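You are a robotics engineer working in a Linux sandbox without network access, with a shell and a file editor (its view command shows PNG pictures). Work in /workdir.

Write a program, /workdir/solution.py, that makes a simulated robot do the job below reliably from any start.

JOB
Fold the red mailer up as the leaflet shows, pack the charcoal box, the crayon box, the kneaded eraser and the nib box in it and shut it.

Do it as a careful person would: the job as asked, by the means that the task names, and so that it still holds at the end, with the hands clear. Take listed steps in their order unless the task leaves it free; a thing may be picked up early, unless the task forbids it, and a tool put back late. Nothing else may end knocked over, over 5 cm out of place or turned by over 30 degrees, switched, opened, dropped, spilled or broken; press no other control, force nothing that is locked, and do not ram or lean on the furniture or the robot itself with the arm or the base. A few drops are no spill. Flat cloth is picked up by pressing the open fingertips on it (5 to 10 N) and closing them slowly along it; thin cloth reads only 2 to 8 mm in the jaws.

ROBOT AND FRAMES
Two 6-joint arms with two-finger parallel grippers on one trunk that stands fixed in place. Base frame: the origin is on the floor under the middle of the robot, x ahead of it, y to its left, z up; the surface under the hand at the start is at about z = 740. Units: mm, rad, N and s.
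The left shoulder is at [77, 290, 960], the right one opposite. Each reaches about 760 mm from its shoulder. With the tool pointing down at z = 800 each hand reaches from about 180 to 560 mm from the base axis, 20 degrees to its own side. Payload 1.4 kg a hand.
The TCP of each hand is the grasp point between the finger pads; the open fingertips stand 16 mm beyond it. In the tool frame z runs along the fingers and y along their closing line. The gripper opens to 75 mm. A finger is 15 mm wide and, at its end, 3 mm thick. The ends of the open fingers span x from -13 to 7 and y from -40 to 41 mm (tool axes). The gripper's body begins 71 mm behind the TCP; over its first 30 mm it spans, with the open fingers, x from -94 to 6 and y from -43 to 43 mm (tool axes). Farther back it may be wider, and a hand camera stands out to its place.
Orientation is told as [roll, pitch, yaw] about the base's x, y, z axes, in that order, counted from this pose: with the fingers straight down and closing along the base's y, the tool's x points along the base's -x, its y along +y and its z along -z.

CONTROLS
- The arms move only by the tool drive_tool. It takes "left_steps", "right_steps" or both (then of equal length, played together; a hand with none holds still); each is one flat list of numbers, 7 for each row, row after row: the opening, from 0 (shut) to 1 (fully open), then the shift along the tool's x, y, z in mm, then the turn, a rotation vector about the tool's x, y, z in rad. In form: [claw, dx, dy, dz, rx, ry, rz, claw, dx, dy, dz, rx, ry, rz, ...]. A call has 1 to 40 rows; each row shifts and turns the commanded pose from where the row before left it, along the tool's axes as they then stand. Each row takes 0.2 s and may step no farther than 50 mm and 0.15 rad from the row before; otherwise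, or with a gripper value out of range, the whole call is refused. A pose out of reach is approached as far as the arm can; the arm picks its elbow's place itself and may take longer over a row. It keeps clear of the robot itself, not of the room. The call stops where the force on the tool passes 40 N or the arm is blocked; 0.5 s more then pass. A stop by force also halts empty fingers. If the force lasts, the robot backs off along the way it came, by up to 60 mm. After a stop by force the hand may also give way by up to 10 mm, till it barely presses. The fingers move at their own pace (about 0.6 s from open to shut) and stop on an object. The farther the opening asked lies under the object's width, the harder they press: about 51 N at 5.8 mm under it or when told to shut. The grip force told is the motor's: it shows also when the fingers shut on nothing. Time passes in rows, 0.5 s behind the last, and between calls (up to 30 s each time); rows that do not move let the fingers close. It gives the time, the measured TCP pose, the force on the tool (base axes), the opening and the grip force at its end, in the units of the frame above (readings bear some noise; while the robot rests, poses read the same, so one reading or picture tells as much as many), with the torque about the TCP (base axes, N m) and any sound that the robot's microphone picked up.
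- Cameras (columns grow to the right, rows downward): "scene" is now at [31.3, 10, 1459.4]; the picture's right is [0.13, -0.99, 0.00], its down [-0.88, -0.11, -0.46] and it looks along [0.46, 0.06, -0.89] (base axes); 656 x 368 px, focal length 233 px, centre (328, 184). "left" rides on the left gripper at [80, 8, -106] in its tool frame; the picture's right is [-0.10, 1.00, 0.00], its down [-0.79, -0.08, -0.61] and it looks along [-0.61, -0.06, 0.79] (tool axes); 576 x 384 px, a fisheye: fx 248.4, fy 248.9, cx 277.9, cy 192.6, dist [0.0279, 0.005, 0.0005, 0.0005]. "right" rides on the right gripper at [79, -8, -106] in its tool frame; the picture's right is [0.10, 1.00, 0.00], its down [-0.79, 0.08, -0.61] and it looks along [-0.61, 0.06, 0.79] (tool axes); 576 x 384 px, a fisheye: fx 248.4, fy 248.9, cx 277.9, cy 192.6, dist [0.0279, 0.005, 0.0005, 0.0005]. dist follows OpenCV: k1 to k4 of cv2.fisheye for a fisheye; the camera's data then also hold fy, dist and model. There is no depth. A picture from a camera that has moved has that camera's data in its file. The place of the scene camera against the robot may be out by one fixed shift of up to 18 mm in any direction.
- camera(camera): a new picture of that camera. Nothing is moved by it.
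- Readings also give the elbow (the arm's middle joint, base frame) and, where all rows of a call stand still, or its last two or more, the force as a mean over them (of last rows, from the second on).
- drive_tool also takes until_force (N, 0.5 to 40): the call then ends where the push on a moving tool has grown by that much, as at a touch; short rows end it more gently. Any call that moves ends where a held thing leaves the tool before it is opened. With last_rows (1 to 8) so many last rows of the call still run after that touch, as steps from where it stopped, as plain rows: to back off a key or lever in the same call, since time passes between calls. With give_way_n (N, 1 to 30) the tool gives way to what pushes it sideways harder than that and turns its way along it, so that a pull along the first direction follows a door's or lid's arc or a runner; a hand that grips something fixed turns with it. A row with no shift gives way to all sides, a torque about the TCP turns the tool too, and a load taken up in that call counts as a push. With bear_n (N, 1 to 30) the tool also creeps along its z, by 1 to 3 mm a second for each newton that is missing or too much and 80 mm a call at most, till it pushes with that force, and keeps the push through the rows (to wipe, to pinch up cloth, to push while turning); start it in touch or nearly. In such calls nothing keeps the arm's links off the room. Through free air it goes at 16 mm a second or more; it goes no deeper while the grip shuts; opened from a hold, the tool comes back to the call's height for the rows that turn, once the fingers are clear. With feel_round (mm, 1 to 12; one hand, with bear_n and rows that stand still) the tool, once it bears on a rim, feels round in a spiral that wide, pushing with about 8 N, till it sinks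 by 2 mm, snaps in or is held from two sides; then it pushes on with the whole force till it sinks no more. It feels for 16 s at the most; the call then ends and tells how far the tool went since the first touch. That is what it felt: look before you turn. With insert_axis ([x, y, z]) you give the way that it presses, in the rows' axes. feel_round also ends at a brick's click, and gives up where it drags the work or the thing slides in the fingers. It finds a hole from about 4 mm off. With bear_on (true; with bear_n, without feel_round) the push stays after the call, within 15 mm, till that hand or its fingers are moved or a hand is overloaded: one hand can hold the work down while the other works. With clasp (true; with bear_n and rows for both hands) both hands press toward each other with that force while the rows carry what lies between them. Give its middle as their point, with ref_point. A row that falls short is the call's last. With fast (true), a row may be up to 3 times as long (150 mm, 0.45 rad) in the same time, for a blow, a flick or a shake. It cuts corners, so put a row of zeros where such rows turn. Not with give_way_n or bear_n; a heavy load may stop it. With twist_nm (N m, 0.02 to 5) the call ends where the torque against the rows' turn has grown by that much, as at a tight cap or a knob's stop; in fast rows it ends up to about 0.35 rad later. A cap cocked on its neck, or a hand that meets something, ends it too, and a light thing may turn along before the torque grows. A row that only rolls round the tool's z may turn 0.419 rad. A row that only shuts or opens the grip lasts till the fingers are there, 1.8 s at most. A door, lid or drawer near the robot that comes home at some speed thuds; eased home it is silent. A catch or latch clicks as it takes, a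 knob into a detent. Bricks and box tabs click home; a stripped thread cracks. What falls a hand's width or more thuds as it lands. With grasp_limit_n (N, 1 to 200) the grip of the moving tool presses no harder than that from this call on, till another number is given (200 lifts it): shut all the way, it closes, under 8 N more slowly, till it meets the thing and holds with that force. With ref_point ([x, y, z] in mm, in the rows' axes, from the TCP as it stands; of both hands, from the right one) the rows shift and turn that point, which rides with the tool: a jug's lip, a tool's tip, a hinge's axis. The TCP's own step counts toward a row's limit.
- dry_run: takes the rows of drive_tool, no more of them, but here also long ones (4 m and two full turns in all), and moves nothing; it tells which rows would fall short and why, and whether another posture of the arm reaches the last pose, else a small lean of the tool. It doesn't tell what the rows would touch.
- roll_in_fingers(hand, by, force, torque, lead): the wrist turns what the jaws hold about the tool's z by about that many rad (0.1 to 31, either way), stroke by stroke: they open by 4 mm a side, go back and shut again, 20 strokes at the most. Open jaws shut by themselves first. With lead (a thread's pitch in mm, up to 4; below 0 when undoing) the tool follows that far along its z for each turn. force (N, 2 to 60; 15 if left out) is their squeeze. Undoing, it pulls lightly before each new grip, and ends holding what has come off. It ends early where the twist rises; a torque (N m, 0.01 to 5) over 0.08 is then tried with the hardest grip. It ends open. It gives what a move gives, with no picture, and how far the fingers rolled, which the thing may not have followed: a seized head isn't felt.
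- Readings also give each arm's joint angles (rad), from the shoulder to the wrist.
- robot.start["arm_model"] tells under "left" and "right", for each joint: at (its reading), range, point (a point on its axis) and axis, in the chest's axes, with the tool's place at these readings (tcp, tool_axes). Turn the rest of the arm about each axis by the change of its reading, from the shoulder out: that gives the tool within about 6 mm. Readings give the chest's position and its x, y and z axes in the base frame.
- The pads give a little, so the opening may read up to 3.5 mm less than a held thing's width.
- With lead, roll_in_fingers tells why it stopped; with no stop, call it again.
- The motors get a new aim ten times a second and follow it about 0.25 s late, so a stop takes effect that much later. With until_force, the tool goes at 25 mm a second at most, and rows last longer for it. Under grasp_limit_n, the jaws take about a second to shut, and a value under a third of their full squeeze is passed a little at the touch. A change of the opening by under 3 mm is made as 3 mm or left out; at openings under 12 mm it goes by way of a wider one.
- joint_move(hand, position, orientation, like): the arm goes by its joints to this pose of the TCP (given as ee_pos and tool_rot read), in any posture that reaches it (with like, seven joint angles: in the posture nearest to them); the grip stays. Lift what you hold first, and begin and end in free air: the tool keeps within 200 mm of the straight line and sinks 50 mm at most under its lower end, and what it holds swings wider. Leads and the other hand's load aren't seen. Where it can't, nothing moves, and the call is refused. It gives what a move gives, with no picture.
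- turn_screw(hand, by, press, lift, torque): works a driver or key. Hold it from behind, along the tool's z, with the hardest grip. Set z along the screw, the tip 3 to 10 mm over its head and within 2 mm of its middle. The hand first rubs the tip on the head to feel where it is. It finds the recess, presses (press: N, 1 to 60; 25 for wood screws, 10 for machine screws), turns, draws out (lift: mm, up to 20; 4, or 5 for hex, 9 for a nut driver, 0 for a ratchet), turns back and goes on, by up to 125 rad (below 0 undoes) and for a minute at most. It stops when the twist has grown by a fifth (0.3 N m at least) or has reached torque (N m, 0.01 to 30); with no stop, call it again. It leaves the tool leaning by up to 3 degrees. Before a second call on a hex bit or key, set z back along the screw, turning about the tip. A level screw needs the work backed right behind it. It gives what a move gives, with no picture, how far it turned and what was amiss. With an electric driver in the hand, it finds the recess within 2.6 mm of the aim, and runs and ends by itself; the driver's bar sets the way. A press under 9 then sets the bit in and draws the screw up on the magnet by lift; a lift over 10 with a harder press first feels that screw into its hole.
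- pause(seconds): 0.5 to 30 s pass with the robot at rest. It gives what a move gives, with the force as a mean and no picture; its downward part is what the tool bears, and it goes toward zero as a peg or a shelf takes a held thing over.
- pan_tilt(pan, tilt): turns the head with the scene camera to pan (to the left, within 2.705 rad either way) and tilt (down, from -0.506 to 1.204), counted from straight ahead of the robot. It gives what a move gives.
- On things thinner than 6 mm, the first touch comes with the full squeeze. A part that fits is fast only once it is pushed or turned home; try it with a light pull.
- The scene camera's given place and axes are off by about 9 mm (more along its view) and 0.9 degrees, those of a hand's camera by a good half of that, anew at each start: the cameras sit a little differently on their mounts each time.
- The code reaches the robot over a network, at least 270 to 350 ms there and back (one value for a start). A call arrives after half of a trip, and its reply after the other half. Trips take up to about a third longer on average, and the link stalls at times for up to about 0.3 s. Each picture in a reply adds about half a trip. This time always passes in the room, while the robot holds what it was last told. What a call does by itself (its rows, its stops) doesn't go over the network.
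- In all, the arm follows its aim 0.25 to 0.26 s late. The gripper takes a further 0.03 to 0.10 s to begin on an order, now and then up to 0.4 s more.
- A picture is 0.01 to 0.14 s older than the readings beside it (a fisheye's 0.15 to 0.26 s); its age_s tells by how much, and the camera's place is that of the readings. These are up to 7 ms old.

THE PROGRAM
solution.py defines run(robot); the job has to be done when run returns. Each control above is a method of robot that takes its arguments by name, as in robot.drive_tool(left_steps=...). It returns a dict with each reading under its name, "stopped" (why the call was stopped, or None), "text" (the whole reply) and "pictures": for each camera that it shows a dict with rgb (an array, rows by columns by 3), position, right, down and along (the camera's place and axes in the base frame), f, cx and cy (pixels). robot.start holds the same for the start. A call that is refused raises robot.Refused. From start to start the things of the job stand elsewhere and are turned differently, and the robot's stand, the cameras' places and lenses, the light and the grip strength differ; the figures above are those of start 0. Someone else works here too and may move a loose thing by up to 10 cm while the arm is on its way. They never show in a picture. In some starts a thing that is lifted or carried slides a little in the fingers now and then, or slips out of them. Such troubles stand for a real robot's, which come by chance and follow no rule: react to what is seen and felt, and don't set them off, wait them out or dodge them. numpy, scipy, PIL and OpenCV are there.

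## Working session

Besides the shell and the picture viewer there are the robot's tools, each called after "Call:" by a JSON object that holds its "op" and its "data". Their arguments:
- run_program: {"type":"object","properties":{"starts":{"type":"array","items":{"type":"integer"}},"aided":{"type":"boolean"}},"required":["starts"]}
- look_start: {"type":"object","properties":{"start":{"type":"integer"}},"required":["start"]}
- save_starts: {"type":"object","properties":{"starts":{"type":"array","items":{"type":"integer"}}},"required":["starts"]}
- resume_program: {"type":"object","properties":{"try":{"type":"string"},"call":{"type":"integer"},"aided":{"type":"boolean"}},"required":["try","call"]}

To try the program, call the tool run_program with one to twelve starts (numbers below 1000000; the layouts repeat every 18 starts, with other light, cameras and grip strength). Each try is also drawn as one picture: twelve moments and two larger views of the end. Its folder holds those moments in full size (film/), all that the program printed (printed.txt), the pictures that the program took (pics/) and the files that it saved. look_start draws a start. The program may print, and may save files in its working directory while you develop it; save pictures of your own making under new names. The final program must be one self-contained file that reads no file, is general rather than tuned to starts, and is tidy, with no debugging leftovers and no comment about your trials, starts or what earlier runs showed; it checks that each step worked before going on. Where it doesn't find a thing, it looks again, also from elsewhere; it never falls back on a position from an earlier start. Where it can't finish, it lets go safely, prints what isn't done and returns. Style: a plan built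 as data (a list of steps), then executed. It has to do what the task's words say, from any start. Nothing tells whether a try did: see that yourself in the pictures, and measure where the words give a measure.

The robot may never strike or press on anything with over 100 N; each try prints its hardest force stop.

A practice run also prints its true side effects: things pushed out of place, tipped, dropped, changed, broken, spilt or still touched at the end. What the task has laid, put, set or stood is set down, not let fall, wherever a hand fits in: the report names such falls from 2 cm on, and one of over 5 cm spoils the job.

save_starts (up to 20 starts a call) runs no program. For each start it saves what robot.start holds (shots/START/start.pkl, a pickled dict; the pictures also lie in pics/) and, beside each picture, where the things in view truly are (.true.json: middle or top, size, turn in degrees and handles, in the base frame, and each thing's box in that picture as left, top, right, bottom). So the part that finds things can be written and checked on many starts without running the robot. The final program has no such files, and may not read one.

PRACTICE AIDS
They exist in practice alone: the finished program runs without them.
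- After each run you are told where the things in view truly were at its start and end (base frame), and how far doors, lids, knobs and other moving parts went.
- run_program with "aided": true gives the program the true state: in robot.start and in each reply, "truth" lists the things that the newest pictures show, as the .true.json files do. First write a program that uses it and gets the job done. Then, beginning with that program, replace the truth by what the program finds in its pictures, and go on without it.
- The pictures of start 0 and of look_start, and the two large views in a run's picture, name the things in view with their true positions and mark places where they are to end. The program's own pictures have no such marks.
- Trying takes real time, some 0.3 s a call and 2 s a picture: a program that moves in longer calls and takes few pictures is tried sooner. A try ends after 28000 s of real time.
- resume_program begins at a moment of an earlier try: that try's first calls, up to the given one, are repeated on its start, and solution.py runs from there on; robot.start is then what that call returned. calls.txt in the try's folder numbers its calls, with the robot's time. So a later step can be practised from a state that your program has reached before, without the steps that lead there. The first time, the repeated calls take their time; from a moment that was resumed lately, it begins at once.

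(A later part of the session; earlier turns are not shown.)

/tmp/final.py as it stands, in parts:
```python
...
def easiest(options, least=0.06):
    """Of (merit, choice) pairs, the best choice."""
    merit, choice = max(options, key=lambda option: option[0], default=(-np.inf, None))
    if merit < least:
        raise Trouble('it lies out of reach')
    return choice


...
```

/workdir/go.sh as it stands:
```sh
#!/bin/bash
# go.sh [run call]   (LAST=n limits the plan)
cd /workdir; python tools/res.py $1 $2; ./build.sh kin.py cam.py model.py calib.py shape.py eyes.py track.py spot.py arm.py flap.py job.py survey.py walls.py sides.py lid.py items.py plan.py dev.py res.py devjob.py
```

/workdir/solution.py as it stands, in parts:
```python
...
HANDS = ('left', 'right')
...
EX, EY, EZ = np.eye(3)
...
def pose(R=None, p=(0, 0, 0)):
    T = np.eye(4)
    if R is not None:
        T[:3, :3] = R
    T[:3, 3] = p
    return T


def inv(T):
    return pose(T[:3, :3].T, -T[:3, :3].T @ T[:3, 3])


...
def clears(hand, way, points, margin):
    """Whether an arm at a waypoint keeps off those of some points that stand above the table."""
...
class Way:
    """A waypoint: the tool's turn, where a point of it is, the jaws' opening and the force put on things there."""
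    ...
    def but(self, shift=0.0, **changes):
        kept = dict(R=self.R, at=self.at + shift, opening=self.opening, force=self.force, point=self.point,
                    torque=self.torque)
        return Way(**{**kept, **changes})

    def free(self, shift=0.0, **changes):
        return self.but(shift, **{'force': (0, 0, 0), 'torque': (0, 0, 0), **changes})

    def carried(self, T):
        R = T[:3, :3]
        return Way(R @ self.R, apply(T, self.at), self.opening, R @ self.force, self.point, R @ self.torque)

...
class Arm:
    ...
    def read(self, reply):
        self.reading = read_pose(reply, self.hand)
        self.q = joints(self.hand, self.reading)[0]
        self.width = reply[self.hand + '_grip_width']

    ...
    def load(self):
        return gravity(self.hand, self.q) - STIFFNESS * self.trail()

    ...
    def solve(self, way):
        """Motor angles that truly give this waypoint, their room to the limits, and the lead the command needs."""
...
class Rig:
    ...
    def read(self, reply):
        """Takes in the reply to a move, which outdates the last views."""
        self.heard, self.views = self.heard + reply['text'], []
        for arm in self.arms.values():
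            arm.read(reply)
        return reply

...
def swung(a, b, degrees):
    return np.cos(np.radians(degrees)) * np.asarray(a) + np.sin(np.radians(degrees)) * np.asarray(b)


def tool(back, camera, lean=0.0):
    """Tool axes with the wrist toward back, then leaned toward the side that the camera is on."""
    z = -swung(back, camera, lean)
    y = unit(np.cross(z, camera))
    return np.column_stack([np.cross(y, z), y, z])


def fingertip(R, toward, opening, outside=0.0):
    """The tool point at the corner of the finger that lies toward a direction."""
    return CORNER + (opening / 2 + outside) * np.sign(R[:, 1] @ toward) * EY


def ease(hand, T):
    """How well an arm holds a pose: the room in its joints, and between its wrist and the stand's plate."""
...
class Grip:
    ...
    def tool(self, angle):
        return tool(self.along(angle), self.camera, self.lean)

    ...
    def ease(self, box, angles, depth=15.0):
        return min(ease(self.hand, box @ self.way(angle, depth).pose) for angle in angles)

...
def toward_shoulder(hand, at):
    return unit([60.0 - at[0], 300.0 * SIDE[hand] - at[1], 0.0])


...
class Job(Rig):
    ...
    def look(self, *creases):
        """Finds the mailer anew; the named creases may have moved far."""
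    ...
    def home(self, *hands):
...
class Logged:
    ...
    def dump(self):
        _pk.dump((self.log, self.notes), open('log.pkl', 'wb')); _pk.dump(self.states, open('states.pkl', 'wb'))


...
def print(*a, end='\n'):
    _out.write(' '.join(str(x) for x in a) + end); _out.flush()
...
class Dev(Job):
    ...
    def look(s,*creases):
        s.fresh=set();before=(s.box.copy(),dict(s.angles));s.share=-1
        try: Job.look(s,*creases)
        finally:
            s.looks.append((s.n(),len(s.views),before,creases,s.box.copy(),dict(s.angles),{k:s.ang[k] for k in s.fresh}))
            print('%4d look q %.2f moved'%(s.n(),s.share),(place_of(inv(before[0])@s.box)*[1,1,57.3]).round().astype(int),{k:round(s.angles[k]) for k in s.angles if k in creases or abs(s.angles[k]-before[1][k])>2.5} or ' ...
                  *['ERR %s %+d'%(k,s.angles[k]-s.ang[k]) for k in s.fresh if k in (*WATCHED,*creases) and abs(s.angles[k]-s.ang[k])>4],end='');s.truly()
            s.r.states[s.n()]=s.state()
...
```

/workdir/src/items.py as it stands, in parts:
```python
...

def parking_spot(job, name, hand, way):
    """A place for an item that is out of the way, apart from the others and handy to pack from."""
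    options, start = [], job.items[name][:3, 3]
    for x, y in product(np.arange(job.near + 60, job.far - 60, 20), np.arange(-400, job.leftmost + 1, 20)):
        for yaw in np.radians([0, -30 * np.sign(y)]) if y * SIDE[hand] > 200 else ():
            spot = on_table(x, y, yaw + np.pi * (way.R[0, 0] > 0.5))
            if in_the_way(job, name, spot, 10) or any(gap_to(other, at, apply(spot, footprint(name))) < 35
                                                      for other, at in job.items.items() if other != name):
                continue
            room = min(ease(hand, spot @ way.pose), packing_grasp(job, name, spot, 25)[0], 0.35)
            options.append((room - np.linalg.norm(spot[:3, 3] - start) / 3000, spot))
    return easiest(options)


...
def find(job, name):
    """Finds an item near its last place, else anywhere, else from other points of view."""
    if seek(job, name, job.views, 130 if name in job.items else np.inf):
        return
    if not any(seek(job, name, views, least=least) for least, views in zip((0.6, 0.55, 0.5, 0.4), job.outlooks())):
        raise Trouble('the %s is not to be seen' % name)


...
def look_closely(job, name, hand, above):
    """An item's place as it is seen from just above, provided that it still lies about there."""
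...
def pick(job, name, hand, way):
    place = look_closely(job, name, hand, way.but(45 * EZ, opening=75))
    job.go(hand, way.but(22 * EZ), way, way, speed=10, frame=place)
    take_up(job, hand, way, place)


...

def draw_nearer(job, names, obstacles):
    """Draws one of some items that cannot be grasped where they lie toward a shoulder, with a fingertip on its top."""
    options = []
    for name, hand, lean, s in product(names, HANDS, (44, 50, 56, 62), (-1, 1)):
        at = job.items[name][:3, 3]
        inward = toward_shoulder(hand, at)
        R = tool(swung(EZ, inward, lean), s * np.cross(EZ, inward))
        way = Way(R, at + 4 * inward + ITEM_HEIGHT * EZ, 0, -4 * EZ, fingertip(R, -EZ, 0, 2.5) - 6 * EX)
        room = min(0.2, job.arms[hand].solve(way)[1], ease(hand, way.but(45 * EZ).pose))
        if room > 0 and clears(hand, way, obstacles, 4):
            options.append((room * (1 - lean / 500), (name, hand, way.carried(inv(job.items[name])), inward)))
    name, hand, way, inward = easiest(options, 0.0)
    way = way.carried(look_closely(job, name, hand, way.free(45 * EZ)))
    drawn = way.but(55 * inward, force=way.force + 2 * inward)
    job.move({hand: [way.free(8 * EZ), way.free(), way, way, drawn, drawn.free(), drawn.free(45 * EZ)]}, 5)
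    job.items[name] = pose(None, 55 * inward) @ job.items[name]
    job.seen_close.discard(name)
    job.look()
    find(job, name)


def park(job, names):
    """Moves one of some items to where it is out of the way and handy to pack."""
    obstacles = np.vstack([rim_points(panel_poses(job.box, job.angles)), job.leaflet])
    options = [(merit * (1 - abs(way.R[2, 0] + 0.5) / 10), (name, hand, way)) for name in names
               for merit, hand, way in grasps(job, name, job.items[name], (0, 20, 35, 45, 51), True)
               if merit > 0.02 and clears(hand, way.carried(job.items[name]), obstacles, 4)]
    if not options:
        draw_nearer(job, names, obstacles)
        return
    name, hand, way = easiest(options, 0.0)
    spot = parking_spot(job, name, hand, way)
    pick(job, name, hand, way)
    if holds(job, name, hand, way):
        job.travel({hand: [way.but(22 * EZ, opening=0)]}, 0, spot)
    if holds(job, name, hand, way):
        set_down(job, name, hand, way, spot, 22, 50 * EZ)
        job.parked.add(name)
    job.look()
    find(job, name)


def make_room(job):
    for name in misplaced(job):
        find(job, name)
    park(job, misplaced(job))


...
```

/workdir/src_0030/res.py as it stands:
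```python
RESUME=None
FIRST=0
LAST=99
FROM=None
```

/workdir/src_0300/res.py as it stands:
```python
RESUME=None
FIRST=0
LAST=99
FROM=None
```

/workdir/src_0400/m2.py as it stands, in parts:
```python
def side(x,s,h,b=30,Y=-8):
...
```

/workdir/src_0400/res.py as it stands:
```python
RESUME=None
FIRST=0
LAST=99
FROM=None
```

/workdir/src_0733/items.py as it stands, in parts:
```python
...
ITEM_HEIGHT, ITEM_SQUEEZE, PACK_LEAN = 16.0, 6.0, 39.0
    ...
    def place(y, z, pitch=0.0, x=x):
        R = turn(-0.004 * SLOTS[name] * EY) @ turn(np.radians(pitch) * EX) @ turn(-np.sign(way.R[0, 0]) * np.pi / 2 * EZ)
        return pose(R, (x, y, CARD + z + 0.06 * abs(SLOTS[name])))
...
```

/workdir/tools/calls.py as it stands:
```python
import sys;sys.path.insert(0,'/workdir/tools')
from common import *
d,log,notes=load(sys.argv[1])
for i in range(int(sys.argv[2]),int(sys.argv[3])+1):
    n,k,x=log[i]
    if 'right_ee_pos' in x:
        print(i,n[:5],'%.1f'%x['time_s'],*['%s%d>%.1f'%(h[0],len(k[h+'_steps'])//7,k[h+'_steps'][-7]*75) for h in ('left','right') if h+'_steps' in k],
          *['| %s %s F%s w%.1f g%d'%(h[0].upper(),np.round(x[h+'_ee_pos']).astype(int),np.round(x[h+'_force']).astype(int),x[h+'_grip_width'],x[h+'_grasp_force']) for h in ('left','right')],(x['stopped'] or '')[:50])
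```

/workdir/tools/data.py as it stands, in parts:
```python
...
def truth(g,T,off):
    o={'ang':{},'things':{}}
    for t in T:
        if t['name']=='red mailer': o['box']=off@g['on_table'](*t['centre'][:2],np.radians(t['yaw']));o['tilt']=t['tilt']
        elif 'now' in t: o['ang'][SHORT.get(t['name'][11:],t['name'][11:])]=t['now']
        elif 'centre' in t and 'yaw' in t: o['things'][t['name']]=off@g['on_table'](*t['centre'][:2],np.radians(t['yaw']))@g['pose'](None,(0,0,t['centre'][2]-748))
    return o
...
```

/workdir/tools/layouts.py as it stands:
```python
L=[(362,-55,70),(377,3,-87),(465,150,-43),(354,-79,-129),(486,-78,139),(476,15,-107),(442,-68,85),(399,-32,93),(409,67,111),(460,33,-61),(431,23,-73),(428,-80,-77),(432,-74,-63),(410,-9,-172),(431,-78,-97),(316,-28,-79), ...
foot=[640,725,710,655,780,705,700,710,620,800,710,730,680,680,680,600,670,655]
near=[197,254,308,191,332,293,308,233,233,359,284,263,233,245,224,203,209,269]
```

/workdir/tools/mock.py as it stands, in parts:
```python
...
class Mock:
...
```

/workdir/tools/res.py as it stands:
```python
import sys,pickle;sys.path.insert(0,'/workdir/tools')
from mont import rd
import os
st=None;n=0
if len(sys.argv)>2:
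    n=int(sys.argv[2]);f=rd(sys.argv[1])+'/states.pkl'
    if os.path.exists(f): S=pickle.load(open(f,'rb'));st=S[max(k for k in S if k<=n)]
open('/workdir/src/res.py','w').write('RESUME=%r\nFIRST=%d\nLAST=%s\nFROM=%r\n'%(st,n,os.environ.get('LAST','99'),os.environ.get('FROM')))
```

```bash
cd /workdir && cat runs/110_start94/out.txt; cat src/shape.py; sed -n 1,106p src/kin.py | grep -n "def \|^[A-Z]"
```

```text
  85 look q 0.93 moved [-1  0  0] 
== 85 make room t=248
make room: it lies out of reach
    ['make_room:1972', 'park:1958', 'parking_spot:1836', 'easiest:929']
  94 look q 0.92 moved [0 0 0] 
== 94 make room t=266
make room: it lies out of reach
    ['make_room:1972', 'park:1958', 'parking_spot:1836', 'easiest:929']
 103 look q 0.92 moved [0 0 0] 
== 103 make room t=284
make room: it lies out of reach
    ['make_room:1972', 'park:1958', 'parking_spot:1836', 'easiest:929']
 112 look q 0.92 moved [0 0 0] 
== 112 make room t=301
make room: it lies out of reach
    ['make_room:1972', 'park:1958', 'parking_spot:1836', 'easiest:929']
 121 look q 0.92 moved [0 0 0] 
== 121 make room t=319
make room: it lies out of reach
    ['make_room:1972', 'park:1958', 'parking_spot:1836', 'easiest:929']
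 130 look q 0.92 moved [0 0 0] 
== 130 make room t=337
make room: it lies out of reach
    ['make_room:1972', 'park:1958', 'parking_spot:1836', 'easiest:929']
 139 look q 0.92 moved [0 0 0] 
== 139 make room t=355
make room: it lies out of reach
    ['make_room:1972', 'park:1958', 'parking_spot:1836', 'easiest:929']
 148 look q 0.92 moved [0 0 0] 
== 148 make room t=372
make room: it lies out of reach
    ['make_room:1972', 'park:1958', 'parking_spot:1836', 'easiest:929']
 157 look q 0.92 moved [0 0 0] 
== 157 make room t=391
make room: it lies out of reach
    ['make_room:1972', 'park:1958', 'parking_spot:1836', 'easiest:929']
 166 look q 0.92 moved [0 0 0] 
== 166 make room t=409
make room: it lies out of reach
    ['make_room:1972', 'park:1958', 'parking_spot:1836', 'easiest:929']
 175 look q 0.92 moved [0 0 0] 
== 175 make room t=426
make room: it lies out of reach
    ['make_room:1972', 'park:1958', 'parking_spot:1836', 'easiest:929']
 184 look q 0.92 moved [0 0 0] 
== 184 make room t=444
make room: it lies out of reach
    ['make_room:1972', 'park:1958', 'parking_spot:1836', 'easiest:929']
 193 look q 0.92 moved [0 0 0] 
== 193 make room t=462
 201 look q 0.92 moved [0 0 0] 
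== 201 make room t=487
make room: it lies out of reach
    ['make_room:1972', 'park:1958', 'parking_spot:1836', 'easiest:929']
 210 look q 0.92 moved [1 0 0] 
FAILED make room
cpu 59
def block(xs, ys, zs):
    return np.array([(x, y, z) for x in xs for y in ys for z in zs], float)


def rod(a, b, radius):
    u = unit(np.cross(b - a, [0.3, 0.5, 0.1]))
    v = np.cross(unit(b - a), u)
    return np.array([end + radius * (np.cos(t) * u + np.sin(t) * v)
                     for end in (a, b) for t in np.arange(8) * np.pi / 4])


def hand_parts(hand, width):
    """The hand as the corners of convex parts, in tool axes."""
    cuts = [(16, -6, 7, 2.5), (0, -17, 7.5, 4), (-24, -38, 9, 10), (-36, -55, 9.5, 15), (-47, -94, 10, 20),
            (-64, -94, 10, 24)]
    parts = [np.vstack([block((x0, x1), (s * width / 2, s * (width / 2 + thick)), [z]) for z, x0, x1, thick in pair])
             for s in (-1, 1) for pair in zip(cuts, cuts[1:])]
    y = 8 * SIDE[hand]
    return parts + [block((-94, 10), (-43, 43), (-82, -55)), block((-94, -70), (-18, 18), (-112, -82)),
                    rod(np.array([-44, 0, -82]), np.array([-44, 0, -195]), 31),
                    block((-20, 72), (y - 8, y + 8), (-126, -114)), block((68, 100), (y - 15, y + 15), (-136, -104))]


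def arm_parts(hand, T, width):
    """The hand, wrist and arm as convex parts in the base frame."""
    _, axes, at = chain(hand, joints(hand, T)[0])
    out = SIDE[hand] * axes[4]
    return [apply(T, part) for part in hand_parts(hand, width)] + [
        rod(at[4] + 25 * out, at[4] + 90 * out, 32), rod(at[3] - 36 * axes[3], at[3] + 36 * axes[3], 36),
        rod(at[3], at[4] + 60 * out, 30), rod(at[2], at[3], 68), rod(at[1], at[2], 60)]


def clears(hand, way, points, margin):
    """Whether an arm at a waypoint keeps off those of some points that stand above the table."""
    points = points[points[:, 2] > TABLE + 12]
    for part in arm_parts(hand, way.pose, way.opening):
        near = points[((points > part.min(0) - margin) & (points < part.max(0) + margin)).all(1)]
        if len(near):
            planes = ConvexHull(part).equations
            if (near @ planes[:, :3].T + planes[:, 3]).max(1).min() < margin:
                return False
    return True
14:HANDS = ('left', 'right')
15:SIDE = {'left': 1.0, 'right': -1.0}
16:DOWN = np.diag([-1.0, 1.0, -1.0])
17:EX, EY, EZ = np.eye(3)
18:UPPER, FORE, FORE_BEND, WRIST, PALM, CRANK = 264.0, 252.2, 0.2402, 74.0, 166.3, 44.0
19:Q_LOW = np.array([-2.58, -1.53, 0.04, -1.53, 0.04, -2.05])
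20:Q_HIGH = np.array([3.01, 2.05, 3.05, 1.53, 3.10, 2.05])
23:def unit(v):
28:def turn(v):
32:def rotvec(R):
36:def pose(R=None, p=(0, 0, 0)):
44:def inv(T):
48:def apply(T, points):
52:def read_pose(reply, hand):
56:def chain(hand, q):
62:    def way(a):
77:def forward(hand, q):
81:def jacobian(hand, q):
86:def joints(hand, T):
```

```bash
cd /workdir && ./go.sh && cat tools/view.py | head -50; cat tools/layouts.py | cut -c1-300; ls tools
```

```text
from mock import *
def slabs(g,B,angles):
    F=g['frames'](angles)
    return {n:g['apply'](B@F[n],np.vstack([p[3]+[0,0,1.5],p[3]-[0,0,1.5]])) for n,p in g['PANELS'].items()}
def render(parts,az,el,centre,scale=1.2,size=(480,400),label=''):
    """parts: list of (points,bgr). z-buffer, orthographic; az = where the viewer stands (deg, base frame)"""
    a,e=np.radians([az,el]);d=-np.array([np.cos(a)*np.cos(e),np.sin(a)*np.cos(e),np.sin(e)])
    r=np.array([-np.sin(a),np.cos(a),0]);dn=np.cross(d,r);M=np.array([r,dn,d])
    im=np.full((size[1],size[0],3),235,np.uint8);zb=np.full(im.shape[:2],1e9,np.float32);idb=np.zeros(im.shape[:2],np.int32)
    for k,(P,c) in enumerate(parts):
        Q=(P-centre)@M.T*scale+[size[0]/2,size[1]/2,0];h=ConvexHull(Q)
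        for s,eq in zip(h.simplices,h.equations):
            if eq[2]>-1e-3: continue
            t=Q[s];x0,y0=np.clip(np.floor(t[:,:2].min(0)),0,size).astype(int);x1,y1=np.clip(np.ceil(t[:,:2].max(0))+1,0,size).astype(int)
            if x1<=x0 or y1<=y0: continue
            m=np.zeros((y1-y0,x1-x0),np.uint8);cv2.fillConvexPoly(m,((t[:,:2]-[x0,y0])*16).astype(np.int32),1,shift=4)
            z=np.clip(-(eq[0]*np.arange(x0,x1)[None]+eq[1]*np.arange(y0,y1)[:,None]+eq[3])/eq[2],t[:,2].min(),t[:,2].max())
            m=(m>0)&(z<zb[y0:y1,x0:x1]);zb[y0:y1,x0:x1][m]=z[m];idb[y0:y1,x0:x1][m]=k+1
            im[y0:y1,x0:x1][m]=np.array(c)*(0.55+0.45*abs(eq[:3]@[.3,.5,.81]))
    ed=(idb!=np.roll(idb,1,0))|(idb!=np.roll(idb,1,1));im[ed]=im[ed]*0.6
    cv2.putText(im,label,(4,16),0,.5,(0,0,0));return im
def scene(g,B,angles,hands):
    parts=[(p,(70,70,230)) for p in slabs(g,B,angles).values()]
    for h,(T,w) in hands.items(): parts+=[(p,(230,160,90) if h=='left' else (110,200,110)) for p in g['arm_parts'](h,T,w)[:-1]]
    return parts
def views(g,B,angles,hands,label='',which=((180,8),(270,3),(180,89)),**k):
    p=scene(g,B,angles,hands);return [render(p,az,el,B[:3,3]+[0,0,90],label=label,**k) for az,el in which]
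L=[(362,-55,70),(377,3,-87),(465,150,-43),(354,-79,-129),(486,-78,139),(476,15,-107),(442,-68,85),(399,-32,93),(409,67,111),(460,33,-61),(431,23,-73),(428,-80,-77),(432,-74,-63),(410,-9,-172),(431,-78,-97),(316,-28,-79),(329,-65,-67),(464,122,-80)]
foot=[640,725,710,655,780,705,700,710,620,800,710,730,680,680,680,600,670,655]
near=[197,254,308,191,332,293,308,233,233,359,284,263,233,245,224,203,209,269]
calls.py
check.py
check2.py
common.py
data.py
drift.py
ed.py
ends.py
env.py
env2.py
final.py
full.py
inside.py
itemdata.py
itemdata2.py
itemeval.py
itemeval2.py
ithings.py
layouts.py
looks.py
mock.py
mont.py
packed.py
pic.py
pre.py
pryx.py
push.py
rays.txt
res.py
scenes.py
ser.py
shots.py
slots.py
top.py
trace.py
trk.py
view.py
walls_pinchslide.txt
zoom.py
```

```bash
cd /workdir && cat > tools/fuzz.py <<'EOF'
"""fuzz.py SEED N : items moved up to 10 cm; does make_room (as teleports) come to an end?"""
import sys;sys.path.insert(0,'/workdir/tools')
from view import *
import traceback,time
os.chdir('/tmp');g={};exec(compile(open(os.environ.get('SOL','/workdir/solution.py')).read(),'/workdir/solution.py','exec'),g);g['print']=lambda *a,**k:None
from layouts import L,foot,near
from data import truth
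def setup(ST):
    m=Mock(g,ST);x=g['Job'](m)
    x.note=x.tell=x.tell_seek=x.begin=lambda *a:None
    def move(paths,speed=25.,frame=np.eye(4),**o):
        for h,p in paths.items():
            for w in p:
                if x.arms[h].solve(w.carried(frame))[1]<-0.01: raise g['Trouble']('cannot reach')
            x.arms[h].goal=p[-1].carried(frame)
    x.move=move;x.settle=lambda h:None
    x.look=lambda *a:x.home(*g['HANDS']);x.view=lambda c:None;g['seek']=lambda *a:True;g['holds']=lambda *a:True
    for a in x.arms.values(): a.width=30
    T={}
    for f in glob.glob(f'/workdir/shots/{ST}/pics/*true.json'):
        t=json.load(open(f));T.update(truth(g,t if isinstance(t,list) else t['things'],np.eye(4))['things'])
    x.items={n:T[n] for n in g['ITEMS']};x.box=g['on_table'](*L[ST][:2],np.radians(L[ST][2]));x.far=float(foot[ST]);x.near=near[ST]
    x.leaflet=np.array([(x.far+.15*z,y,740+z) for y in range(-250,190,10) for z in range(0,260,10)])
    if ST in ST8: x.far,x.near,x.leaflet=ST8[ST]
    x.leftmost=max(345.0,*[p[1,3] for p in x.items.values()])
    x.home(*g['HANDS']);return x
import pickle
ST8={}
if os.path.exists('/workdir/data/benches.pkl'): ST8=pickle.load(open('/workdir/data/benches.pkl','rb'))
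else:
    for f in sorted(glob.glob('/workdir/runs/10[1-5]_start*/states.pkl')):
        S=pickle.load(open(f,'rb'));st=pickle.loads(S[max(S)])
        if st['far']: ST8[int(f.split('start')[1].split('/')[0])%18]=(st['far'],st['near'],st['leaflet'])
    pickle.dump(ST8,open('/workdir/data/benches.pkl','wb'))
def disturb(x,rng):
    rim=g['rim_points'](g['panel_poses'](x.box,x.angles));hull=ConvexHull(rim[:,:2]).equations
    for _ in range(200):
        n=rng.choice(list(x.items));a=rng.uniform(0,6.28);d=rng.uniform(50,100)*np.array([np.cos(a),np.sin(a),0])
        p=g['pose'](None,d)@x.items[n];c=g['apply'](p,g['footprint'](n))
        if g['gap_to'](n,p,rim)<5 or (hull[:,:2]@p[:2,3]+hull[:,2]).max()<0 or c[:,0].min()<x.near+10 or c[:,0].max()>x.far+30 or g['gap_to'](n,p,x.leaflet)<10 or np.abs(c[:,1]).max()>480: continue
        if any(g['gap_to'](o,q,c)<8 or g['gap_to'](n,p,g['apply'](q,g['footprint'](o)))<8 for o,q in x.items.items() if o!=n): continue
        x.items[n]=p;return str(n)
def show(x): return {n[:4]:(g['place_of'](p)*[1,1,57.3]).round().astype(int).tolist() for n,p in x.items.items()}
def trial(seed):
    ST=seed%18;x=setup(ST);rng=np.random.default_rng(seed);n=disturb(x,rng);was=show(x);k=0;drags=[]
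    dn=g['draw_nearer'];g['draw_nearer']=lambda *a:(drags.append(1),dn(*a))
    try:
        while g['misplaced'](x) and k<12: g['make_room'](x);k+=1
        why='ok' if k<12 else 'LOOP'
    except g['Trouble'] as e: why='FAIL %s %s %s'%(e,[s.name for s in traceback.extract_tb(e.__traceback__)][2:-1],g['misplaced'](x))
    finally: g['draw_nearer']=dn
    print(seed,'L%d'%ST,why,k,'drags',len(drags),*([n,'far',x.far,'near',x.near,was,show(x)] if why!='ok' else []),flush=True)
if __name__=='__main__':
    for seed in (map(int,sys.argv[1].split(',')) if len(sys.argv)<3 else range(int(sys.argv[1]),int(sys.argv[2]))): trial(seed)
EOF
python - <<'EOF'
import sys;sys.path.insert(0,'/workdir/tools')
from fuzz import *
print({k:(v[0],v[1]) for k,v in sorted(ST8.items())})
x=setup(4)
for n,p in {'charcoal box':(602,229,2),'kneaded eraser':(681,2,-83),'nib box':(540,-355,30)}.items(): x.items[n]=g['on_table'](p[0]-2,p[1]-6,np.radians(p[2]))
n='kneaded eraser'
for m,h,w in g['grasps'](x,n,x.items[n],(0,20,35,45,51),True):
    if m>0:
        t=time.time()
        try: s=g['place_of'](g['parking_spot'](x,n,h,w))
        except g['Trouble']: s=None
        print(round(m,3),h,w.R[2].round(2),w.R[0].round(2),s,round(time.time()-t,1))
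EOF
```

```text
{0: (np.float64(656.0), np.float64(197.0)), 1: (np.float64(696.0), np.float64(245.0)), 2: (np.float64(752.0), np.float64(284.0)), 3: (np.float64(664.0), np.float64(194.0)), 4: (np.float64(800.0), np.float64(338.0)), 5: (np.float64(676.0), np.float64(284.0)), 6: (np.float64(672.0), np.float64(293.0)), 7: (np.float64(712.0), np.float64(239.0)), 8: (np.float64(664.0), np.float64(233.0)), 9: (np.float64(748.0), np.float64(314.0)), 10: (np.float64(728.0), np.float64(284.0)), 11: (np.float64(708.0), np.float64(230.0)), 12: (np.float64(656.0), np.float64(230.0)), 13: (np.float64(684.0), np.float64(248.0)), 14: (np.float64(716.0), np.float64(239.0)), 15: (np.float64(596.0), np.float64(194.0)), 16: (np.float64(628.0), np.float64(188.0)), 17: (np.float64(700.0), np.float64(290.0))}
0.039 right [-0.78  0.   -0.63] [-0. -1. -0.] None 1.5
```

```bash
cd /workdir && cp solution.py /tmp/sol_a.py && (SOL=/tmp/sol_a.py OMP_NUM_THREADS=1 timeout 560 python tools/fuzz.py 0 54 > /tmp/f1.txt 2>&1 & SOL=/tmp/sol_a.py OMP_NUM_THREADS=1 timeout 560 python tools/fuzz.py 54 108 > /tmp/f2.txt 2>&1; wait); cat /tmp/f1.txt /tmp/f2.txt | grep -c " ok "; cat /tmp/f1.txt /tmp/f2.txt | grep -v " ok . drags 0"
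```

```text
106
63 L9 FAIL it lies out of reach ['park', 'parking_spot'] ['kneaded eraser', 'nib box'] 1 drags 0 nib box far 748.0 near 314.0 {'knea': [702, 268, -73], 'nib ': [614, -411, -143], 'char': [580, 281, 8], 'cray': [564, -234, 174]} {'knea': [702, 268, -73], 'nib ': [614, -411, -143], 'char': [580, 281, 8], 'cray': [594, -300, -150]}
94 L4 FAIL it lies out of reach ['park', 'parking_spot'] ['kneaded eraser'] 1 drags 0 kneaded eraser far 800.0 near 338.0 {'knea': [678, -32, -87], 'nib ': [548, -340, 42], 'char': [588, 147, -32], 'cray': [408, -434, -154]} {'knea': [678, -32, -87], 'nib ': [548, -340, 42], 'char': [598, 220, 0], 'cray': [408, -434, -154]}
```

```bash
cd /workdir && python - <<'EOF'
import sys;sys.path.insert(0,'/workdir/tools')
from fuzz import *
for ST in (9,4):
    x=setup(ST);n='kneaded eraser';print(ST,x.leftmost,show(x));x.items={}
    for X in np.arange(x.far-20,x.near+39,-20):
        row=''
        for Y in np.arange(460,-461,-20):
            if abs(Y)<150: continue
            best=-1
            for yaw in np.radians([0,-30*np.sign(Y)]):
                spot=g['on_table'](X,Y,yaw)
                if g['in_the_way'](x,n,spot,10): continue
                best=max(best,0,g['packing_grasp'](x,n,spot,25)[0])
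            row+=(' ' if best<0 else '.' if best<.06 else str(int(best*10)))+('|' if Y==160 else '')
        print(int(X),row)
EOF
grep -n leftmost src/*.py | grep -v res.py
```

```text
9 345.0 {'knea': [702, 268, -73], 'nib ': [554, -408, -143], 'char': [580, 281, 8], 'cray': [564, -234, 174]}
728 ................|................
708 ............... |  ..............
688 ....0000100...  |   .00010000....
668 01111111211..   |     11211111110
648 12222222222..   |     22222222221
628 22333333333.    |      3333333322
608 33444444444     |       444444433
588 4455555555.     |       555555544
568 5555555555      |        55555555
548 5555555555      |         5555555
528 5555555555      |          555555
508 555555555       |           55555
488 555555555       |           55555
468 555555555       |           55555
448 555555555       |           55555
428 555555555       |           55555
408 555555554       |           55555
388 555555554       |           55555
368 555555443       |           55555
4 345.0 {'knea': [657, 52, -87], 'nib ': [548, -340, 42], 'char': [588, 147, -32], 'cray': [408, -434, -154]}
780 ................|................
760 ................|................
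740 ................|................
720 ................|   .............
700 ................|    ............
680 ..001111111.....|     011111100..
660 11112222222.....|      1222221111
640 22223333333.....|       233332222
620 33334444444.....|        44443333
600 34445555555.....|        45554443
580 45555555555.... |         5555554
560 5555555555      |          555555
540 555555555       |           55555
520 555555555       |           55555
500 555555555       |           55555
480 555555555       |           55555
460 555555555       |           55555
440 555555555       |           55555
420 555555555       |           55555
400 555555554       |           55555
380 555555543       |           55555
src/devjob_old.py:9:        s.far,s.near,s.leftmost=725,307,350
src/devjob_old.py:26:        st={k:v for k,v in s.__dict__.items() if k in('box','angles','rests','items','far','near','leftmost','ang','carrying','true','packed','head','holder')}
src/items.py:59:    for x, y in product(np.arange(job.near + 60, job.far - 60, 20), np.arange(-400, job.leftmost + 1, 20)):
src/items.py:108:    job.leftmost = max(345.0, *[place[1, 3] for place in job.items.values()])
src/job.py:41:        self.leaflet = self.far = self.near = self.leftmost = None
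src/plan.py:15:    Step('find the things to pack', find_items, [], lambda job: job.leftmost, 2),
```

```bash
cd /workdir && python - <<'EOF'
import re
p='src/items.py';s=open(p).read()
s=s.replace('''def parking_spot(job, name, hand, way):
    """A place for an item that is out of the way, apart from the others and handy to pack from."""
    options, start = [], job.items[name][:3, 3]
''','''def parking_spots(job, name, hand, way):
    """Places for an item that are out of the way, apart from the others and handy to pack from, as (merit, place)."""
''')
s=s.replace('''            options.append((room - np.linalg.norm(spot[:3, 3] - start) / 3000, spot))
    return easiest(options)
''','''            if room > 0.12:
                yield room - np.linalg.norm(spot[:3, 3] - job.items[name][:3, 3]) / 3000, spot
''')
s=s.replace('''    if not options:
        draw_nearer(job, names, obstacles)
        return
    name, hand, way = easiest(options, 0.0)
    spot = parking_spot(job, name, hand, way)
    pick(job, name, hand, way)
''','''    for _, (name, hand, way) in sorted(options, key=lambda option: -option[0]):
        if spots := list(parking_spots(job, name, hand, way)):
            return carry_to(job, name, hand, way, easiest(spots, -np.inf))
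    return draw_nearer(job, names, obstacles)
@@
def carry_to(job, name, hand, way, spot):
    pick(job, name, hand, way)
''')
a=s.index('def park(');b=s.index('@@');c=s.index('def make_room')
s=s[:a]+s[b+3:c]+s[a:b]+'\n\n'+s[c:]
open(p,'w').write(s)
EOF
sed -n '/^def parking_spots/,/^def seek/p;/^def carry_to/,/^def make_room/p' src/items.py; ./go.sh; python tools/fuzz.py 63,94
python - <<'EOF'
import sys;sys.path.insert(0,'/workdir/tools')
from fuzz import *
for e in ((681,2,-83),(720,0,-83),(740,60,-83),(700,-40,-83),(750,100,-87)):
    x=setup(4)
    for n,p in {'charcoal box':(602,229,2),'kneaded eraser':e,'nib box':(540,-355,30)}.items(): x.items[n]=g['on_table'](p[0]-2,p[1]-6,np.radians(p[2]))
    try:
        for k in range(8):
            if not g['misplaced'](x): break
            t=time.time();g['make_room'](x);print(show(x),round(time.time()-t))
    except g['Trouble'] as t: print(e,t,[s.name for s in traceback.extract_tb(t.__traceback__)])
    print()
EOF
```

```text
def parking_spots(job, name, hand, way):
    """Places for an item that are out of the way, apart from the others and handy to pack from, as (merit, place)."""
    for x, y in product(np.arange(job.near + 60, job.far - 60, 20), np.arange(-400, job.leftmost + 1, 20)):
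        for yaw in np.radians([0, -30 * np.sign(y)]) if y * SIDE[hand] > 200 else ():
            spot = on_table(x, y, yaw + np.pi * (way.R[0, 0] > 0.5))
            if in_the_way(job, name, spot, 10) or any(gap_to(other, at, apply(spot, footprint(name))) < 35
                                                      for other, at in job.items.items() if other != name):
                continue
            room = min(ease(hand, spot @ way.pose), packing_grasp(job, name, spot, 25)[0], 0.35)
            if room > 0.12:
                yield room - np.linalg.norm(spot[:3, 3] - job.items[name][:3, 3]) / 3000, spot


def seek(job, name, views, reach=np.inf, least=0.6):
def carry_to(job, name, hand, way, spot):
    pick(job, name, hand, way)
    if holds(job, name, hand, way):
        job.travel({hand: [way.but(22 * EZ, opening=0)]}, 0, spot)
    if holds(job, name, hand, way):
        set_down(job, name, hand, way, spot, 22, 50 * EZ)
        job.parked.add(name)
    job.look()
    find(job, name)


def park(job, names):
    """Moves one of some items to where it is out of the way and handy to pack."""
    obstacles = np.vstack([rim_points(panel_poses(job.box, job.angles)), job.leaflet])
    options = [(merit * (1 - abs(way.R[2, 0] + 0.5) / 10), (name, hand, way)) for name in names
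               for merit, hand, way in grasps(job, name, job.items[name], (0, 20, 35, 45, 51), True)
               if merit > 0.02 and clears(hand, way.carried(job.items[name]), obstacles, 4)]
    for _, (name, hand, way) in sorted(options, key=lambda option: -option[0]):
        if spots := list(parking_spots(job, name, hand, way)):
            return carry_to(job, name, hand, way, easiest(spots, -np.inf))
    return draw_nearer(job, names, obstacles)


def make_room(job):
63 L9 ok 3 drags 0
94 L4 ok 4 drags 2
{'knea': [630, 20, -83], 'nib ': [538, -361, 30], 'char': [600, 223, 2], 'cray': [408, -434, -154]} 2
{'knea': [578, 300, -30], 'nib ': [538, -361, 30], 'char': [600, 223, 2], 'cray': [408, -434, -154]} 3

{'knea': [668, -28, -83], 'nib ': [538, -361, 30], 'char': [600, 223, 2], 'cray': [408, -434, -154]} 1
{'knea': [618, -51, -83], 'nib ': [538, -361, 30], 'char': [600, 223, 2], 'cray': [408, -434, -154]} 5
{'knea': [571, -22, -83], 'nib ': [538, -361, 30], 'char': [600, 223, 2], 'cray': [408, -434, -154]} 7
{'knea': [578, 300, -30], 'nib ': [538, -361, 30], 'char': [600, 223, 2], 'cray': [408, -434, -154]} 4

{'knea': [686, 73, -83], 'nib ': [538, -361, 30], 'char': [600, 223, 2], 'cray': [408, -434, -154]} 0
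{'knea': [578, 300, -30], 'nib ': [538, -361, 30], 'char': [600, 223, 2], 'cray': [408, -434, -154]} 2

{'knea': [647, -66, -83], 'nib ': [538, -361, 30], 'char': [600, 223, 2], 'cray': [408, -434, -154]} 2
{'knea': [596, -87, -83], 'nib ': [538, -361, 30], 'char': [600, 223, 2], 'cray': [408, -434, -154]} 6
{'knea': [551, -55, -83], 'nib ': [538, -361, 30], 'char': [600, 223, 2], 'cray': [408, -434, -154]} 8
{'knea': [558, 300, -30], 'nib ': [538, -361, 30], 'char': [600, 223, 2], 'cray': [408, -434, -154]} 6

{'knea': [695, 110, -87], 'nib ': [538, -361, 30], 'char': [600, 223, 2], 'cray': [408, -434, -154]} 0
{'knea': [578, 300, -30], 'nib ': [538, -361, 30], 'char': [600, 223, 2], 'cray': [408, -434, -154]} 3
```

```bash
cd /workdir && python - <<'EOF'
p='src/items.py';s=open(p).read()
a=s.index('def draw_nearer(');b=s.index('def carry_to(')
s=s[:a]+'''def toward_room(job, name):
    """The way from an item to the shoulder on its side of the table or, from the middle, on the emptier side."""
    crowd = sum(np.sign(place[1, 3]) for other, place in job.items.items() if other != name)
    at = job.items[name][:3, 3]
    return toward_shoulder('left' if at[1] > 100 * np.sign(crowd) else 'right', at)


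def draw_nearer(job, names, obstacles):
    """Draws one of some items that cannot be carried off from where they lie nearer, with a fingertip on its top."""
    options = []
    for name, hand, lean, s in product(names, HANDS, (44, 50, 56, 62), (-1, 1)):
        at = job.items[name][:3, 3]
        inward = toward_shoulder(hand, at)
        R = tool(swung(EZ, inward, lean), s * np.cross(EZ, inward))
        way = Way(R, at + 4 * inward + ITEM_HEIGHT * EZ, 0, -4 * EZ, fingertip(R, -EZ, 0, 2.5) - 6 * EX)
        room = min(0.2, job.arms[hand].solve(way)[1], ease(hand, way.but(45 * EZ).pose))
        if room > 0 and clears(hand, way, obstacles, 4):
            options.append((room * (1 - lean / 500), (name, hand, way.carried(inv(job.items[name])))))
    name, hand, way = easiest(options, 0.0)
    way, pull = way.carried(look_closely(job, name, hand, way.free(45 * EZ))), toward_room(job, name)
    drawn = way.but(50 * pull, force=way.force + 2 * pull)
    job.move({hand: [way.free(8 * EZ), way.free(), way, way, drawn, drawn.free(), drawn.free(45 * EZ)]}, 5)
    job.items[name] = pose(None, 50 * pull) @ job.items[name]
    job.seen_close.discard(name)
    job.look()
    find(job, name)


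'''+s[b:]
open(p,'w').write(s)
EOF
./go.sh
python - <<'EOF'
import sys;sys.path.insert(0,'/workdir/tools')
from fuzz import *
for e in ((681,2,-83),(720,0,-83),(740,60,-83),(700,-40,-83),(750,100,-87)):
    x=setup(4)
    for n,p in {'charcoal box':(602,229,2),'kneaded eraser':e,'nib box':(540,-355,30)}.items(): x.items[n]=g['on_table'](p[0]-2,p[1]-6,np.radians(p[2]))
    try:
        for k in range(8):
            if not g['misplaced'](x): break
            t=time.time();g['make_room'](x);print(show(x)['knea'],round(time.time()-t),end='; ')
    except g['Trouble'] as t: print(e,t,[s.name for s in traceback.extract_tb(t.__traceback__)])
    print()
EOF
cp solution.py /tmp/sol_a.py; (SOL=/tmp/sol_a.py OMP_NUM_THREADS=1 nice python tools/fuzz.py 108 400 > /tmp/f1.txt 2>&1 &) ; LAST=3 ./go.sh 109/94 82
```

```text
[634, 18, -83] 2; [578, 300, -30] 3; 
[673, 15, -83] 1; [627, 36, -83] 1; [578, 300, -30] 2; 
[691, 71, -83] 0; [578, 300, -30] 2; 
[654, -22, -83] 1; [610, 2, -83] 5; [578, 300, -30] 4; 
[700, 108, -87] 0; [578, 300, -30] 3; 
```

Call:
{"op": "resume_program", "data": {"try": "107_start94", "call": 96}}

```text
start 94: the program ran to its end; ended at 413 s after 66 calls; force stops 0; side effects: none; picture: runs/111_start94/film.png
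truly, at the start (base frame, mm): red mailer middle [486.0, -78.0, 741.0], turned 139.0 degrees; charcoal box middle [588.0, 147.0, 748.0], turned -32.0 degrees; red mailer inside top [484.0, -81.0, 743.0], turned 139.0 degrees; crayon box middle [408.0, -434.0, 748.0], turned -154.0 degrees; kneaded eraser middle [657.0, 52.0, 748.0], turned -87.0 degrees; nib box middle [548.0, -340.0, 748.0], turned 42.0 degrees; red mailer tuck flap middle [339.0, -250.0, 741.0], turned to -0.0 degrees (shut 90.0, open 0.0); red mailer lid middle [386.0, -195.0, 741.0], turned to -0.0 degrees (shut 90.0, open 0.0); red mailer right lid wing middle [305.0, -127.0, 741.0], turned to 0.0 degrees (shut 90.0, open 0.0); red mailer back wall middle [436.0, -137.0, 741.0], turned to -0.0 degrees (shut 90.0, open 0.0); red mailer left lid wing middle [466.0, -265.0, 741.0], turned to 0.0 degrees (shut 90.0, open 0.0); red mailer right back ear middle [347.0, -60.0, 741.0], turned to 0.0 degrees (shut 90.0, open 0.0); red mailer left back ear middle [526.0, -212.0, 741.0], turned to 0.0 degrees (shut 90.0, open 0.0); red mailer right outer wall middle [391.0, 4.0, 741.0], turned to -0.0 degrees (shut 90.0, open 0.0); red mailer right wall top middle [369.0, 23.0, 741.0], turned to -0.0 degrees (shut 90.0, open 0.0); red mailer left outer wall middle [581.0, -159.0, 741.0], turned to -0.0 degrees (shut 90.0, open 0.0)
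truly, at the end (base frame, mm): red mailer middle [486.0, -78.0, 741.0], turned 139.0 degrees; charcoal box middle [602.0, 229.0, 748.0], turned 2.0 degrees; red mailer inside top [484.0, -81.0, 743.0], turned 139.0 degrees; crayon box middle [408.0, -434.0, 748.0], turned -154.0 degrees; kneaded eraser middle [575.0, 311.0, 756.0], turned -29.0 degrees; nib box middle [540.0, -355.0, 748.0], turned 30.0 degrees; red mailer tuck flap middle [339.0, -250.0, 741.0], turned to -0.0 degrees (shut 90.0, open 0.0); red mailer lid middle [386.0, -195.0, 741.0], turned to -0.0 degrees (shut 90.0, open 0.0); red mailer left lid wing middle [466.0, -265.0, 741.0], turned to 0.0 degrees (shut 90.0, open 0.0); red mailer right lid wing middle [305.0, -127.0, 741.0], turned to 0.0 degrees (shut 90.0, open 0.0); red mailer back wall middle [436.0, -137.0, 741.0], turned to -0.0 degrees (shut 90.0, open 0.0); red mailer left back ear middle [526.0, -212.0, 741.0], turned to 0.0 degrees (shut 90.0, open 0.0); red mailer right back ear middle [347.0, -60.0, 741.0], turned to 0.0 degrees (shut 90.0, open 0.0); red mailer right inner wall middle [347.0, 42.0, 741.0], turned to -0.0 degrees (shut 90.0, open 0.0); red mailer right front ear middle [447.0, 57.0, 741.0], turned to -0.0 degrees (shut 90.0, open 0.0); red mailer left outer wall middle [581.0, -159.0, 741.0], turned to -0.0 degrees (shut 90.0, open 0.0)
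truly, parts that move: red mailer tuck flap turns from 90 (shut) to 0 (open) degrees: -0 at the start, -0 to -0 on the way, -0 at the end; red mailer lid turns from 90 (shut) to 0 (open) degrees: -0 at the start, -0 to -0 on the way, -0 at the end; red mailer right lid wing turns from 90 (shut) to 0 (open) degrees: 0 at the start, 0 to 0 on the way, 0 at the end; red mailer back wall turns from 90 (shut) to 0 (open) degrees: -0 at the start, -0 to -0 on the way, -0 at the end; red mailer left lid wing turns from 90 (shut) to 0 (open) degrees: 0 at the start, 0 to 0 on the way, 0 at the end; red mailer right back ear turns from 90 (shut) to 0 (open) degrees: 0 at the start, 0 to 0 on the way, 0 at the end; red mailer left back ear turns from 90 (shut) to 0 (open) degrees: 0 at the start, 0 to 0 on the way, 0 at the end; red mailer right outer wall turns from 90 (shut) to 0 (open) degrees: -0 at the start, -0 to -0 on the way, -0 at the end
```

```bash
cd /workdir && cat runs/111_start94/out.txt; python tools/calls.py 111/94 0 70 | cut -c1-190 | head -70; ls runs/111_start94/pics | tr '\n' ' ' | sed 's/[0-9]*_[a-z]*.json//g'; cat tools/pic.py
```

```text
  85 look q 0.92 moved [-1  0  0] 
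== 85 make room t=248
  93 look q 0.92 moved [1 0 0] 
== 93 make room t=273
 101 look q 0.92 moved [0 0 0] 
== 101 make room t=299
 109 look q 0.92 moved [0 0 0] 
    seek kneaded eraser ['s', 'l', 'r'] 0.56 [656.3  -6.   -1.6] err [0. 0. 0.]
    seek kneaded eraser ['s', 'l', 'r'] 0.57 [656.   -6.   -1.6] err [0. 0. 0.]
    seek kneaded eraser ['s', 'l', 'r'] 0.6 [656.   -6.   -1.6] err [0. 0. 0.]
 122 look q 0.92 moved [0 0 0] 
== 122 make room t=346
    seek kneaded eraser ['s', 'l', 'r'] 0.59 [656.   -6.   -1.6] err [0. 0. 0.]
    seek kneaded eraser ['l'] 0.16 [682.  -14.    2.7] err [0. 0. 0.]
    seek kneaded eraser ['s'] 0.0 [ 628.  -134.     1.5] err [0. 0. 0.]
make room: the kneaded eraser is not seen where it was
    ['make_room:1980', 'park:1973', 'carry_to:1955', 'pick:1895']
 134 look q 0.92 moved [0 1 0] 
== 134 make room t=376
    seek kneaded eraser ['s', 'l', 'r'] 0.59 [656.   -6.   -1.6] err [0. 0. 0.]
    seek kneaded eraser ['l'] 0.17 [676.   -5.    0.3] err [0. 0. 0.]
    seek kneaded eraser ['s'] 0.0 [ 608.  -154.    -2.7] err [0. 0. 0.]
 148 look q 0.92 moved [0 0 0] 
    seek kneaded eraser ['s', 'l', 'r'] 0.62 [574.  297.   -0.6] err [0. 0. 0.]
DONE
cpu 45
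0 start 248.1 | L [332 307 919] F[-1  0 -1] w0.0 g44 | R [ 344 -296  913] F[-1 -1  0] w0.0 g44 
4 drive 258.0 r19>0.0 | L [332 307 919] F[-2  0 -1] w0.0 g45 | R [662   2 812] F[-4 -2  2] w0.0 g44 
6 drive 267.4 r36>0.0 | L [332 307 919] F[-1  0 -1] w0.0 g44 | R [618  22 814] F[ 2  0 -2] w0.0 g44 
7 drive 272.3 r20>0.0 | L [332 307 919] F[-2  0 -2] w0.0 g44 | R [ 348 -298  913] F[2 0 0] w0.0 g44 
8 joint 273.4 | L [332 307 919] F[-2  0 -1] w0.0 g44 | R [ 345 -298  917] F[3 1 0] w0.0 g44 
12 drive 284.1 r19>0.0 | L [332 307 919] F[-2  0 -1] w0.0 g45 | R [661   3 824] F[-5 -2  2] w0.0 g44 
14 drive 293.5 r36>0.0 | L [332 307 919] F[-2  1 -2] w0.0 g43 | R [620  23 824] F[ 2  1 -2] w0.0 g44 
15 drive 298.5 r20>0.0 | L [332 307 919] F[-2  0 -1] w0.0 g44 | R [ 344 -299  917] F[3 1 0] w0.0 g44 
16 joint 299.5 | L [332 307 919] F[-1  0 -1] w0.0 g44 | R [ 343 -299  916] F[0 0 0] w0.0 g44 
20 drive 310.1 r19>0.0 | L [332 307 919] F[-2  0 -2] w0.0 g44 | R [661   2 823] F[-5 -1  2] w0.0 g44 
22 drive 319.1 r35>0.0 | L [332 307 919] F[-2  0 -1] w0.0 g44 | R [618  22 824] F[0 0 0] w0.0 g44 
23 drive 324.1 r20>0.0 | L [332 307 919] F[-2  0 -1] w0.0 g44 | R [ 344 -297  916] F[2 0 1] w0.0 g44 
24 joint 325.1 | L [332 307 919] F[-1  0  0] w0.0 g45 | R [ 344 -298  916] F[ 2  1 -1] w0.0 g44 
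31 drive 336.7 l12>0.0 r12>0.0 | L [298 420 930] F[-3 -1 -1] w0.0 g44 | R [ 306 -427  926] F[-2  1 -1] w0.0 g44 
35 drive 344.6 l11>0.0 r11>0.0 | L [340 304 920] F[-1  1  0] w0.0 g44 | R [ 348 -297  917] F[-2  0  0] w0.0 g44 
36 joint 345.6 | L [341 303 919] F[-1  1  1] w0.0 g44 | R [ 348 -297  917] F[-2  0  0] w0.0 g44 
37 joint 346.7 | L [341 303 919] F[-2  0  0] w0.0 g44 | R [ 350 -294  916] F[-1  0  0] w0.0 g44 
41 drive 359.1 l16>75.0 | L [645  10 790] F[-6  4  1] w74.4 g0 | R [ 349 -294  916] F[ 0 -1  0] w0.0 g44 
44 drive 364.1 l8>75.0 | L [612   8 819] F[ 8 -5 -2] w74.4 g0 | R [ 349 -294  916] F[ 0 -1  0] w0.0 g44 
45 drive 368.4 l17>0.0 | L [337 308 918] F[2 0 1] w0.0 g38 | R [ 349 -294  916] F[-1 -1  0] w0.0 g44 
46 joint 369.5 | L [336 307 918] F[2 0 0] w0.0 g39 | R [ 349 -294  916] F[-1 -1  0] w0.0 g45 
47 drive 372.6 r9>20.0 | L [336 307 918] F[ 1  0 -1] w0.0 g39 | R [ 347 -294  960] F[ 0 -1 -2] w20.0 g0 
48 drive 375.0 r8>0.0 | L [336 307 918] F[2 0 0] w0.0 g38 | R [ 344 -296  916] F[0 0 2] w0.0 g44 
49 joint 376.2 | L [336 307 918] F[1 0 0] w0.0 g39 | R [ 344 -296  915] F[-1  0  1] w0.0 g44 
53 drive 387.3 l16>75.0 | L [646  10 792] F[ 4 -2 -1] w75.0 g0 | R [ 344 -296  915] F[ 0 -1  0] w0.0 g44 
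56 drive 391.9 l7>64.0 | L [645   8 750] F[ 0 -1  2] w64.0 g0 | R [ 344 -296  915] F[-1  0  1] w0.0 g44 
57 drive 396.2 l9>0.0 | L [647   7 750] F[-1  1  3] w40.4 g7 | R [ 344 -296  915] F[-1  0  0] w0.0 g44 
58 drive 397.4 l2>0.0 | L [640  11 760] F[ 4 -3 -2] w40.4 g7 | R [ 344 -296  915] F[-1  0  0] w0.0 g44 
59 drive 401.1 l14>0.0 | L [572 301 771] F[ 3 -1 -1] w40.4 g7 | R [ 344 -296  915] F[-1  0  1] w0.0 g44 
60 drive 403.3 l6>0.0 | L [570 302 748] F[-2  0  2] w40.4 g7 | R [ 344 -296  915] F[0 1 1] w0.0 g44 
61 drive 406.1 l9>62.4 | L [573 302 804] F[ 0  0 -2] w62.4 g0 | R [ 344 -296  915] F[0 0 1] w0.0 g44 
62 drive 410.8 l19>0.0 | L [336 306 917] F[2 0 0] w0.0 g42 | R [ 344 -296  915] F[0 0 1] w0.0 g44 
63 joint 411.9 | L [335 306 918] F[ 1  0 -1] w0.0 g43 | R [ 344 -296  915] F[-1  0  0] w0.0 g44 
 122_right.png  123_scene.png  124_left.png  125_right.png  127_right.png  132_scene.png  133_left.png  134_right.png  136_right.png  141_scene.png  142_left.png  143_right.png  145_right.png  150_scene.png  151_left.png  152_right.png  153_scene.png  154_left.png  155_right.png  157_scene.png  158_left.png  159_right.png  163_scene.png  164_left.png  165_right.png  167_left.png  168_scene.png  175_scene.png  176_left.png  177_right.png  179_left.png  180_scene.png  190_scene.png  191_left.png  192_right.png # pic.py run/start cols scale calls...   (call numbers or a:b ranges; optional cams=..)
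import sys;sys.path.insert(0,'/workdir/tools')
from common import *
sh=pickle.load(open(rd(sys.argv[1])+'/shots.pkl','rb'))[0];ims=[]
cams=[a for a in sys.argv[4:] if a[0].isalpha()]
for a in sys.argv[4:]:
    if a[0].isalpha(): continue
    if '/' in a: sh=pickle.load(open(rd(a)+'/shots.pkl','rb'))[0];continue
    lo,hi=map(int,a.split(':')) if ':' in a else (int(a),int(a))
    for n,s in sh:
        if lo<=n<=hi and (not cams or s['name'] in cams):
            im=cv2.imdecode(s['picture']['rgb'],1)[:,:,::-1]
            im=cv2.resize(im[96:264,202:454],(576,384),interpolation=cv2.INTER_CUBIC) if s['name']=='scene' else im[::-1,::-1].copy()
            cv2.putText(im,'%d %s'%(n,s['name']),(4,20),0,0.7,(0,255,255),2);ims.append(im)
mont(ims,int(sys.argv[2]),sc=float(sys.argv[3]));print(len(ims))Traceback (most recent call last):
  File "/workdir/tools/calls.py", line 5, in <module>
    n,k,x=log[i]
          ~~~^^^
IndexError: list index out of range
```

```bash
cd /workdir && python tools/pic.py 111/94 2 1 87 95 103 124
```

```text
4
```

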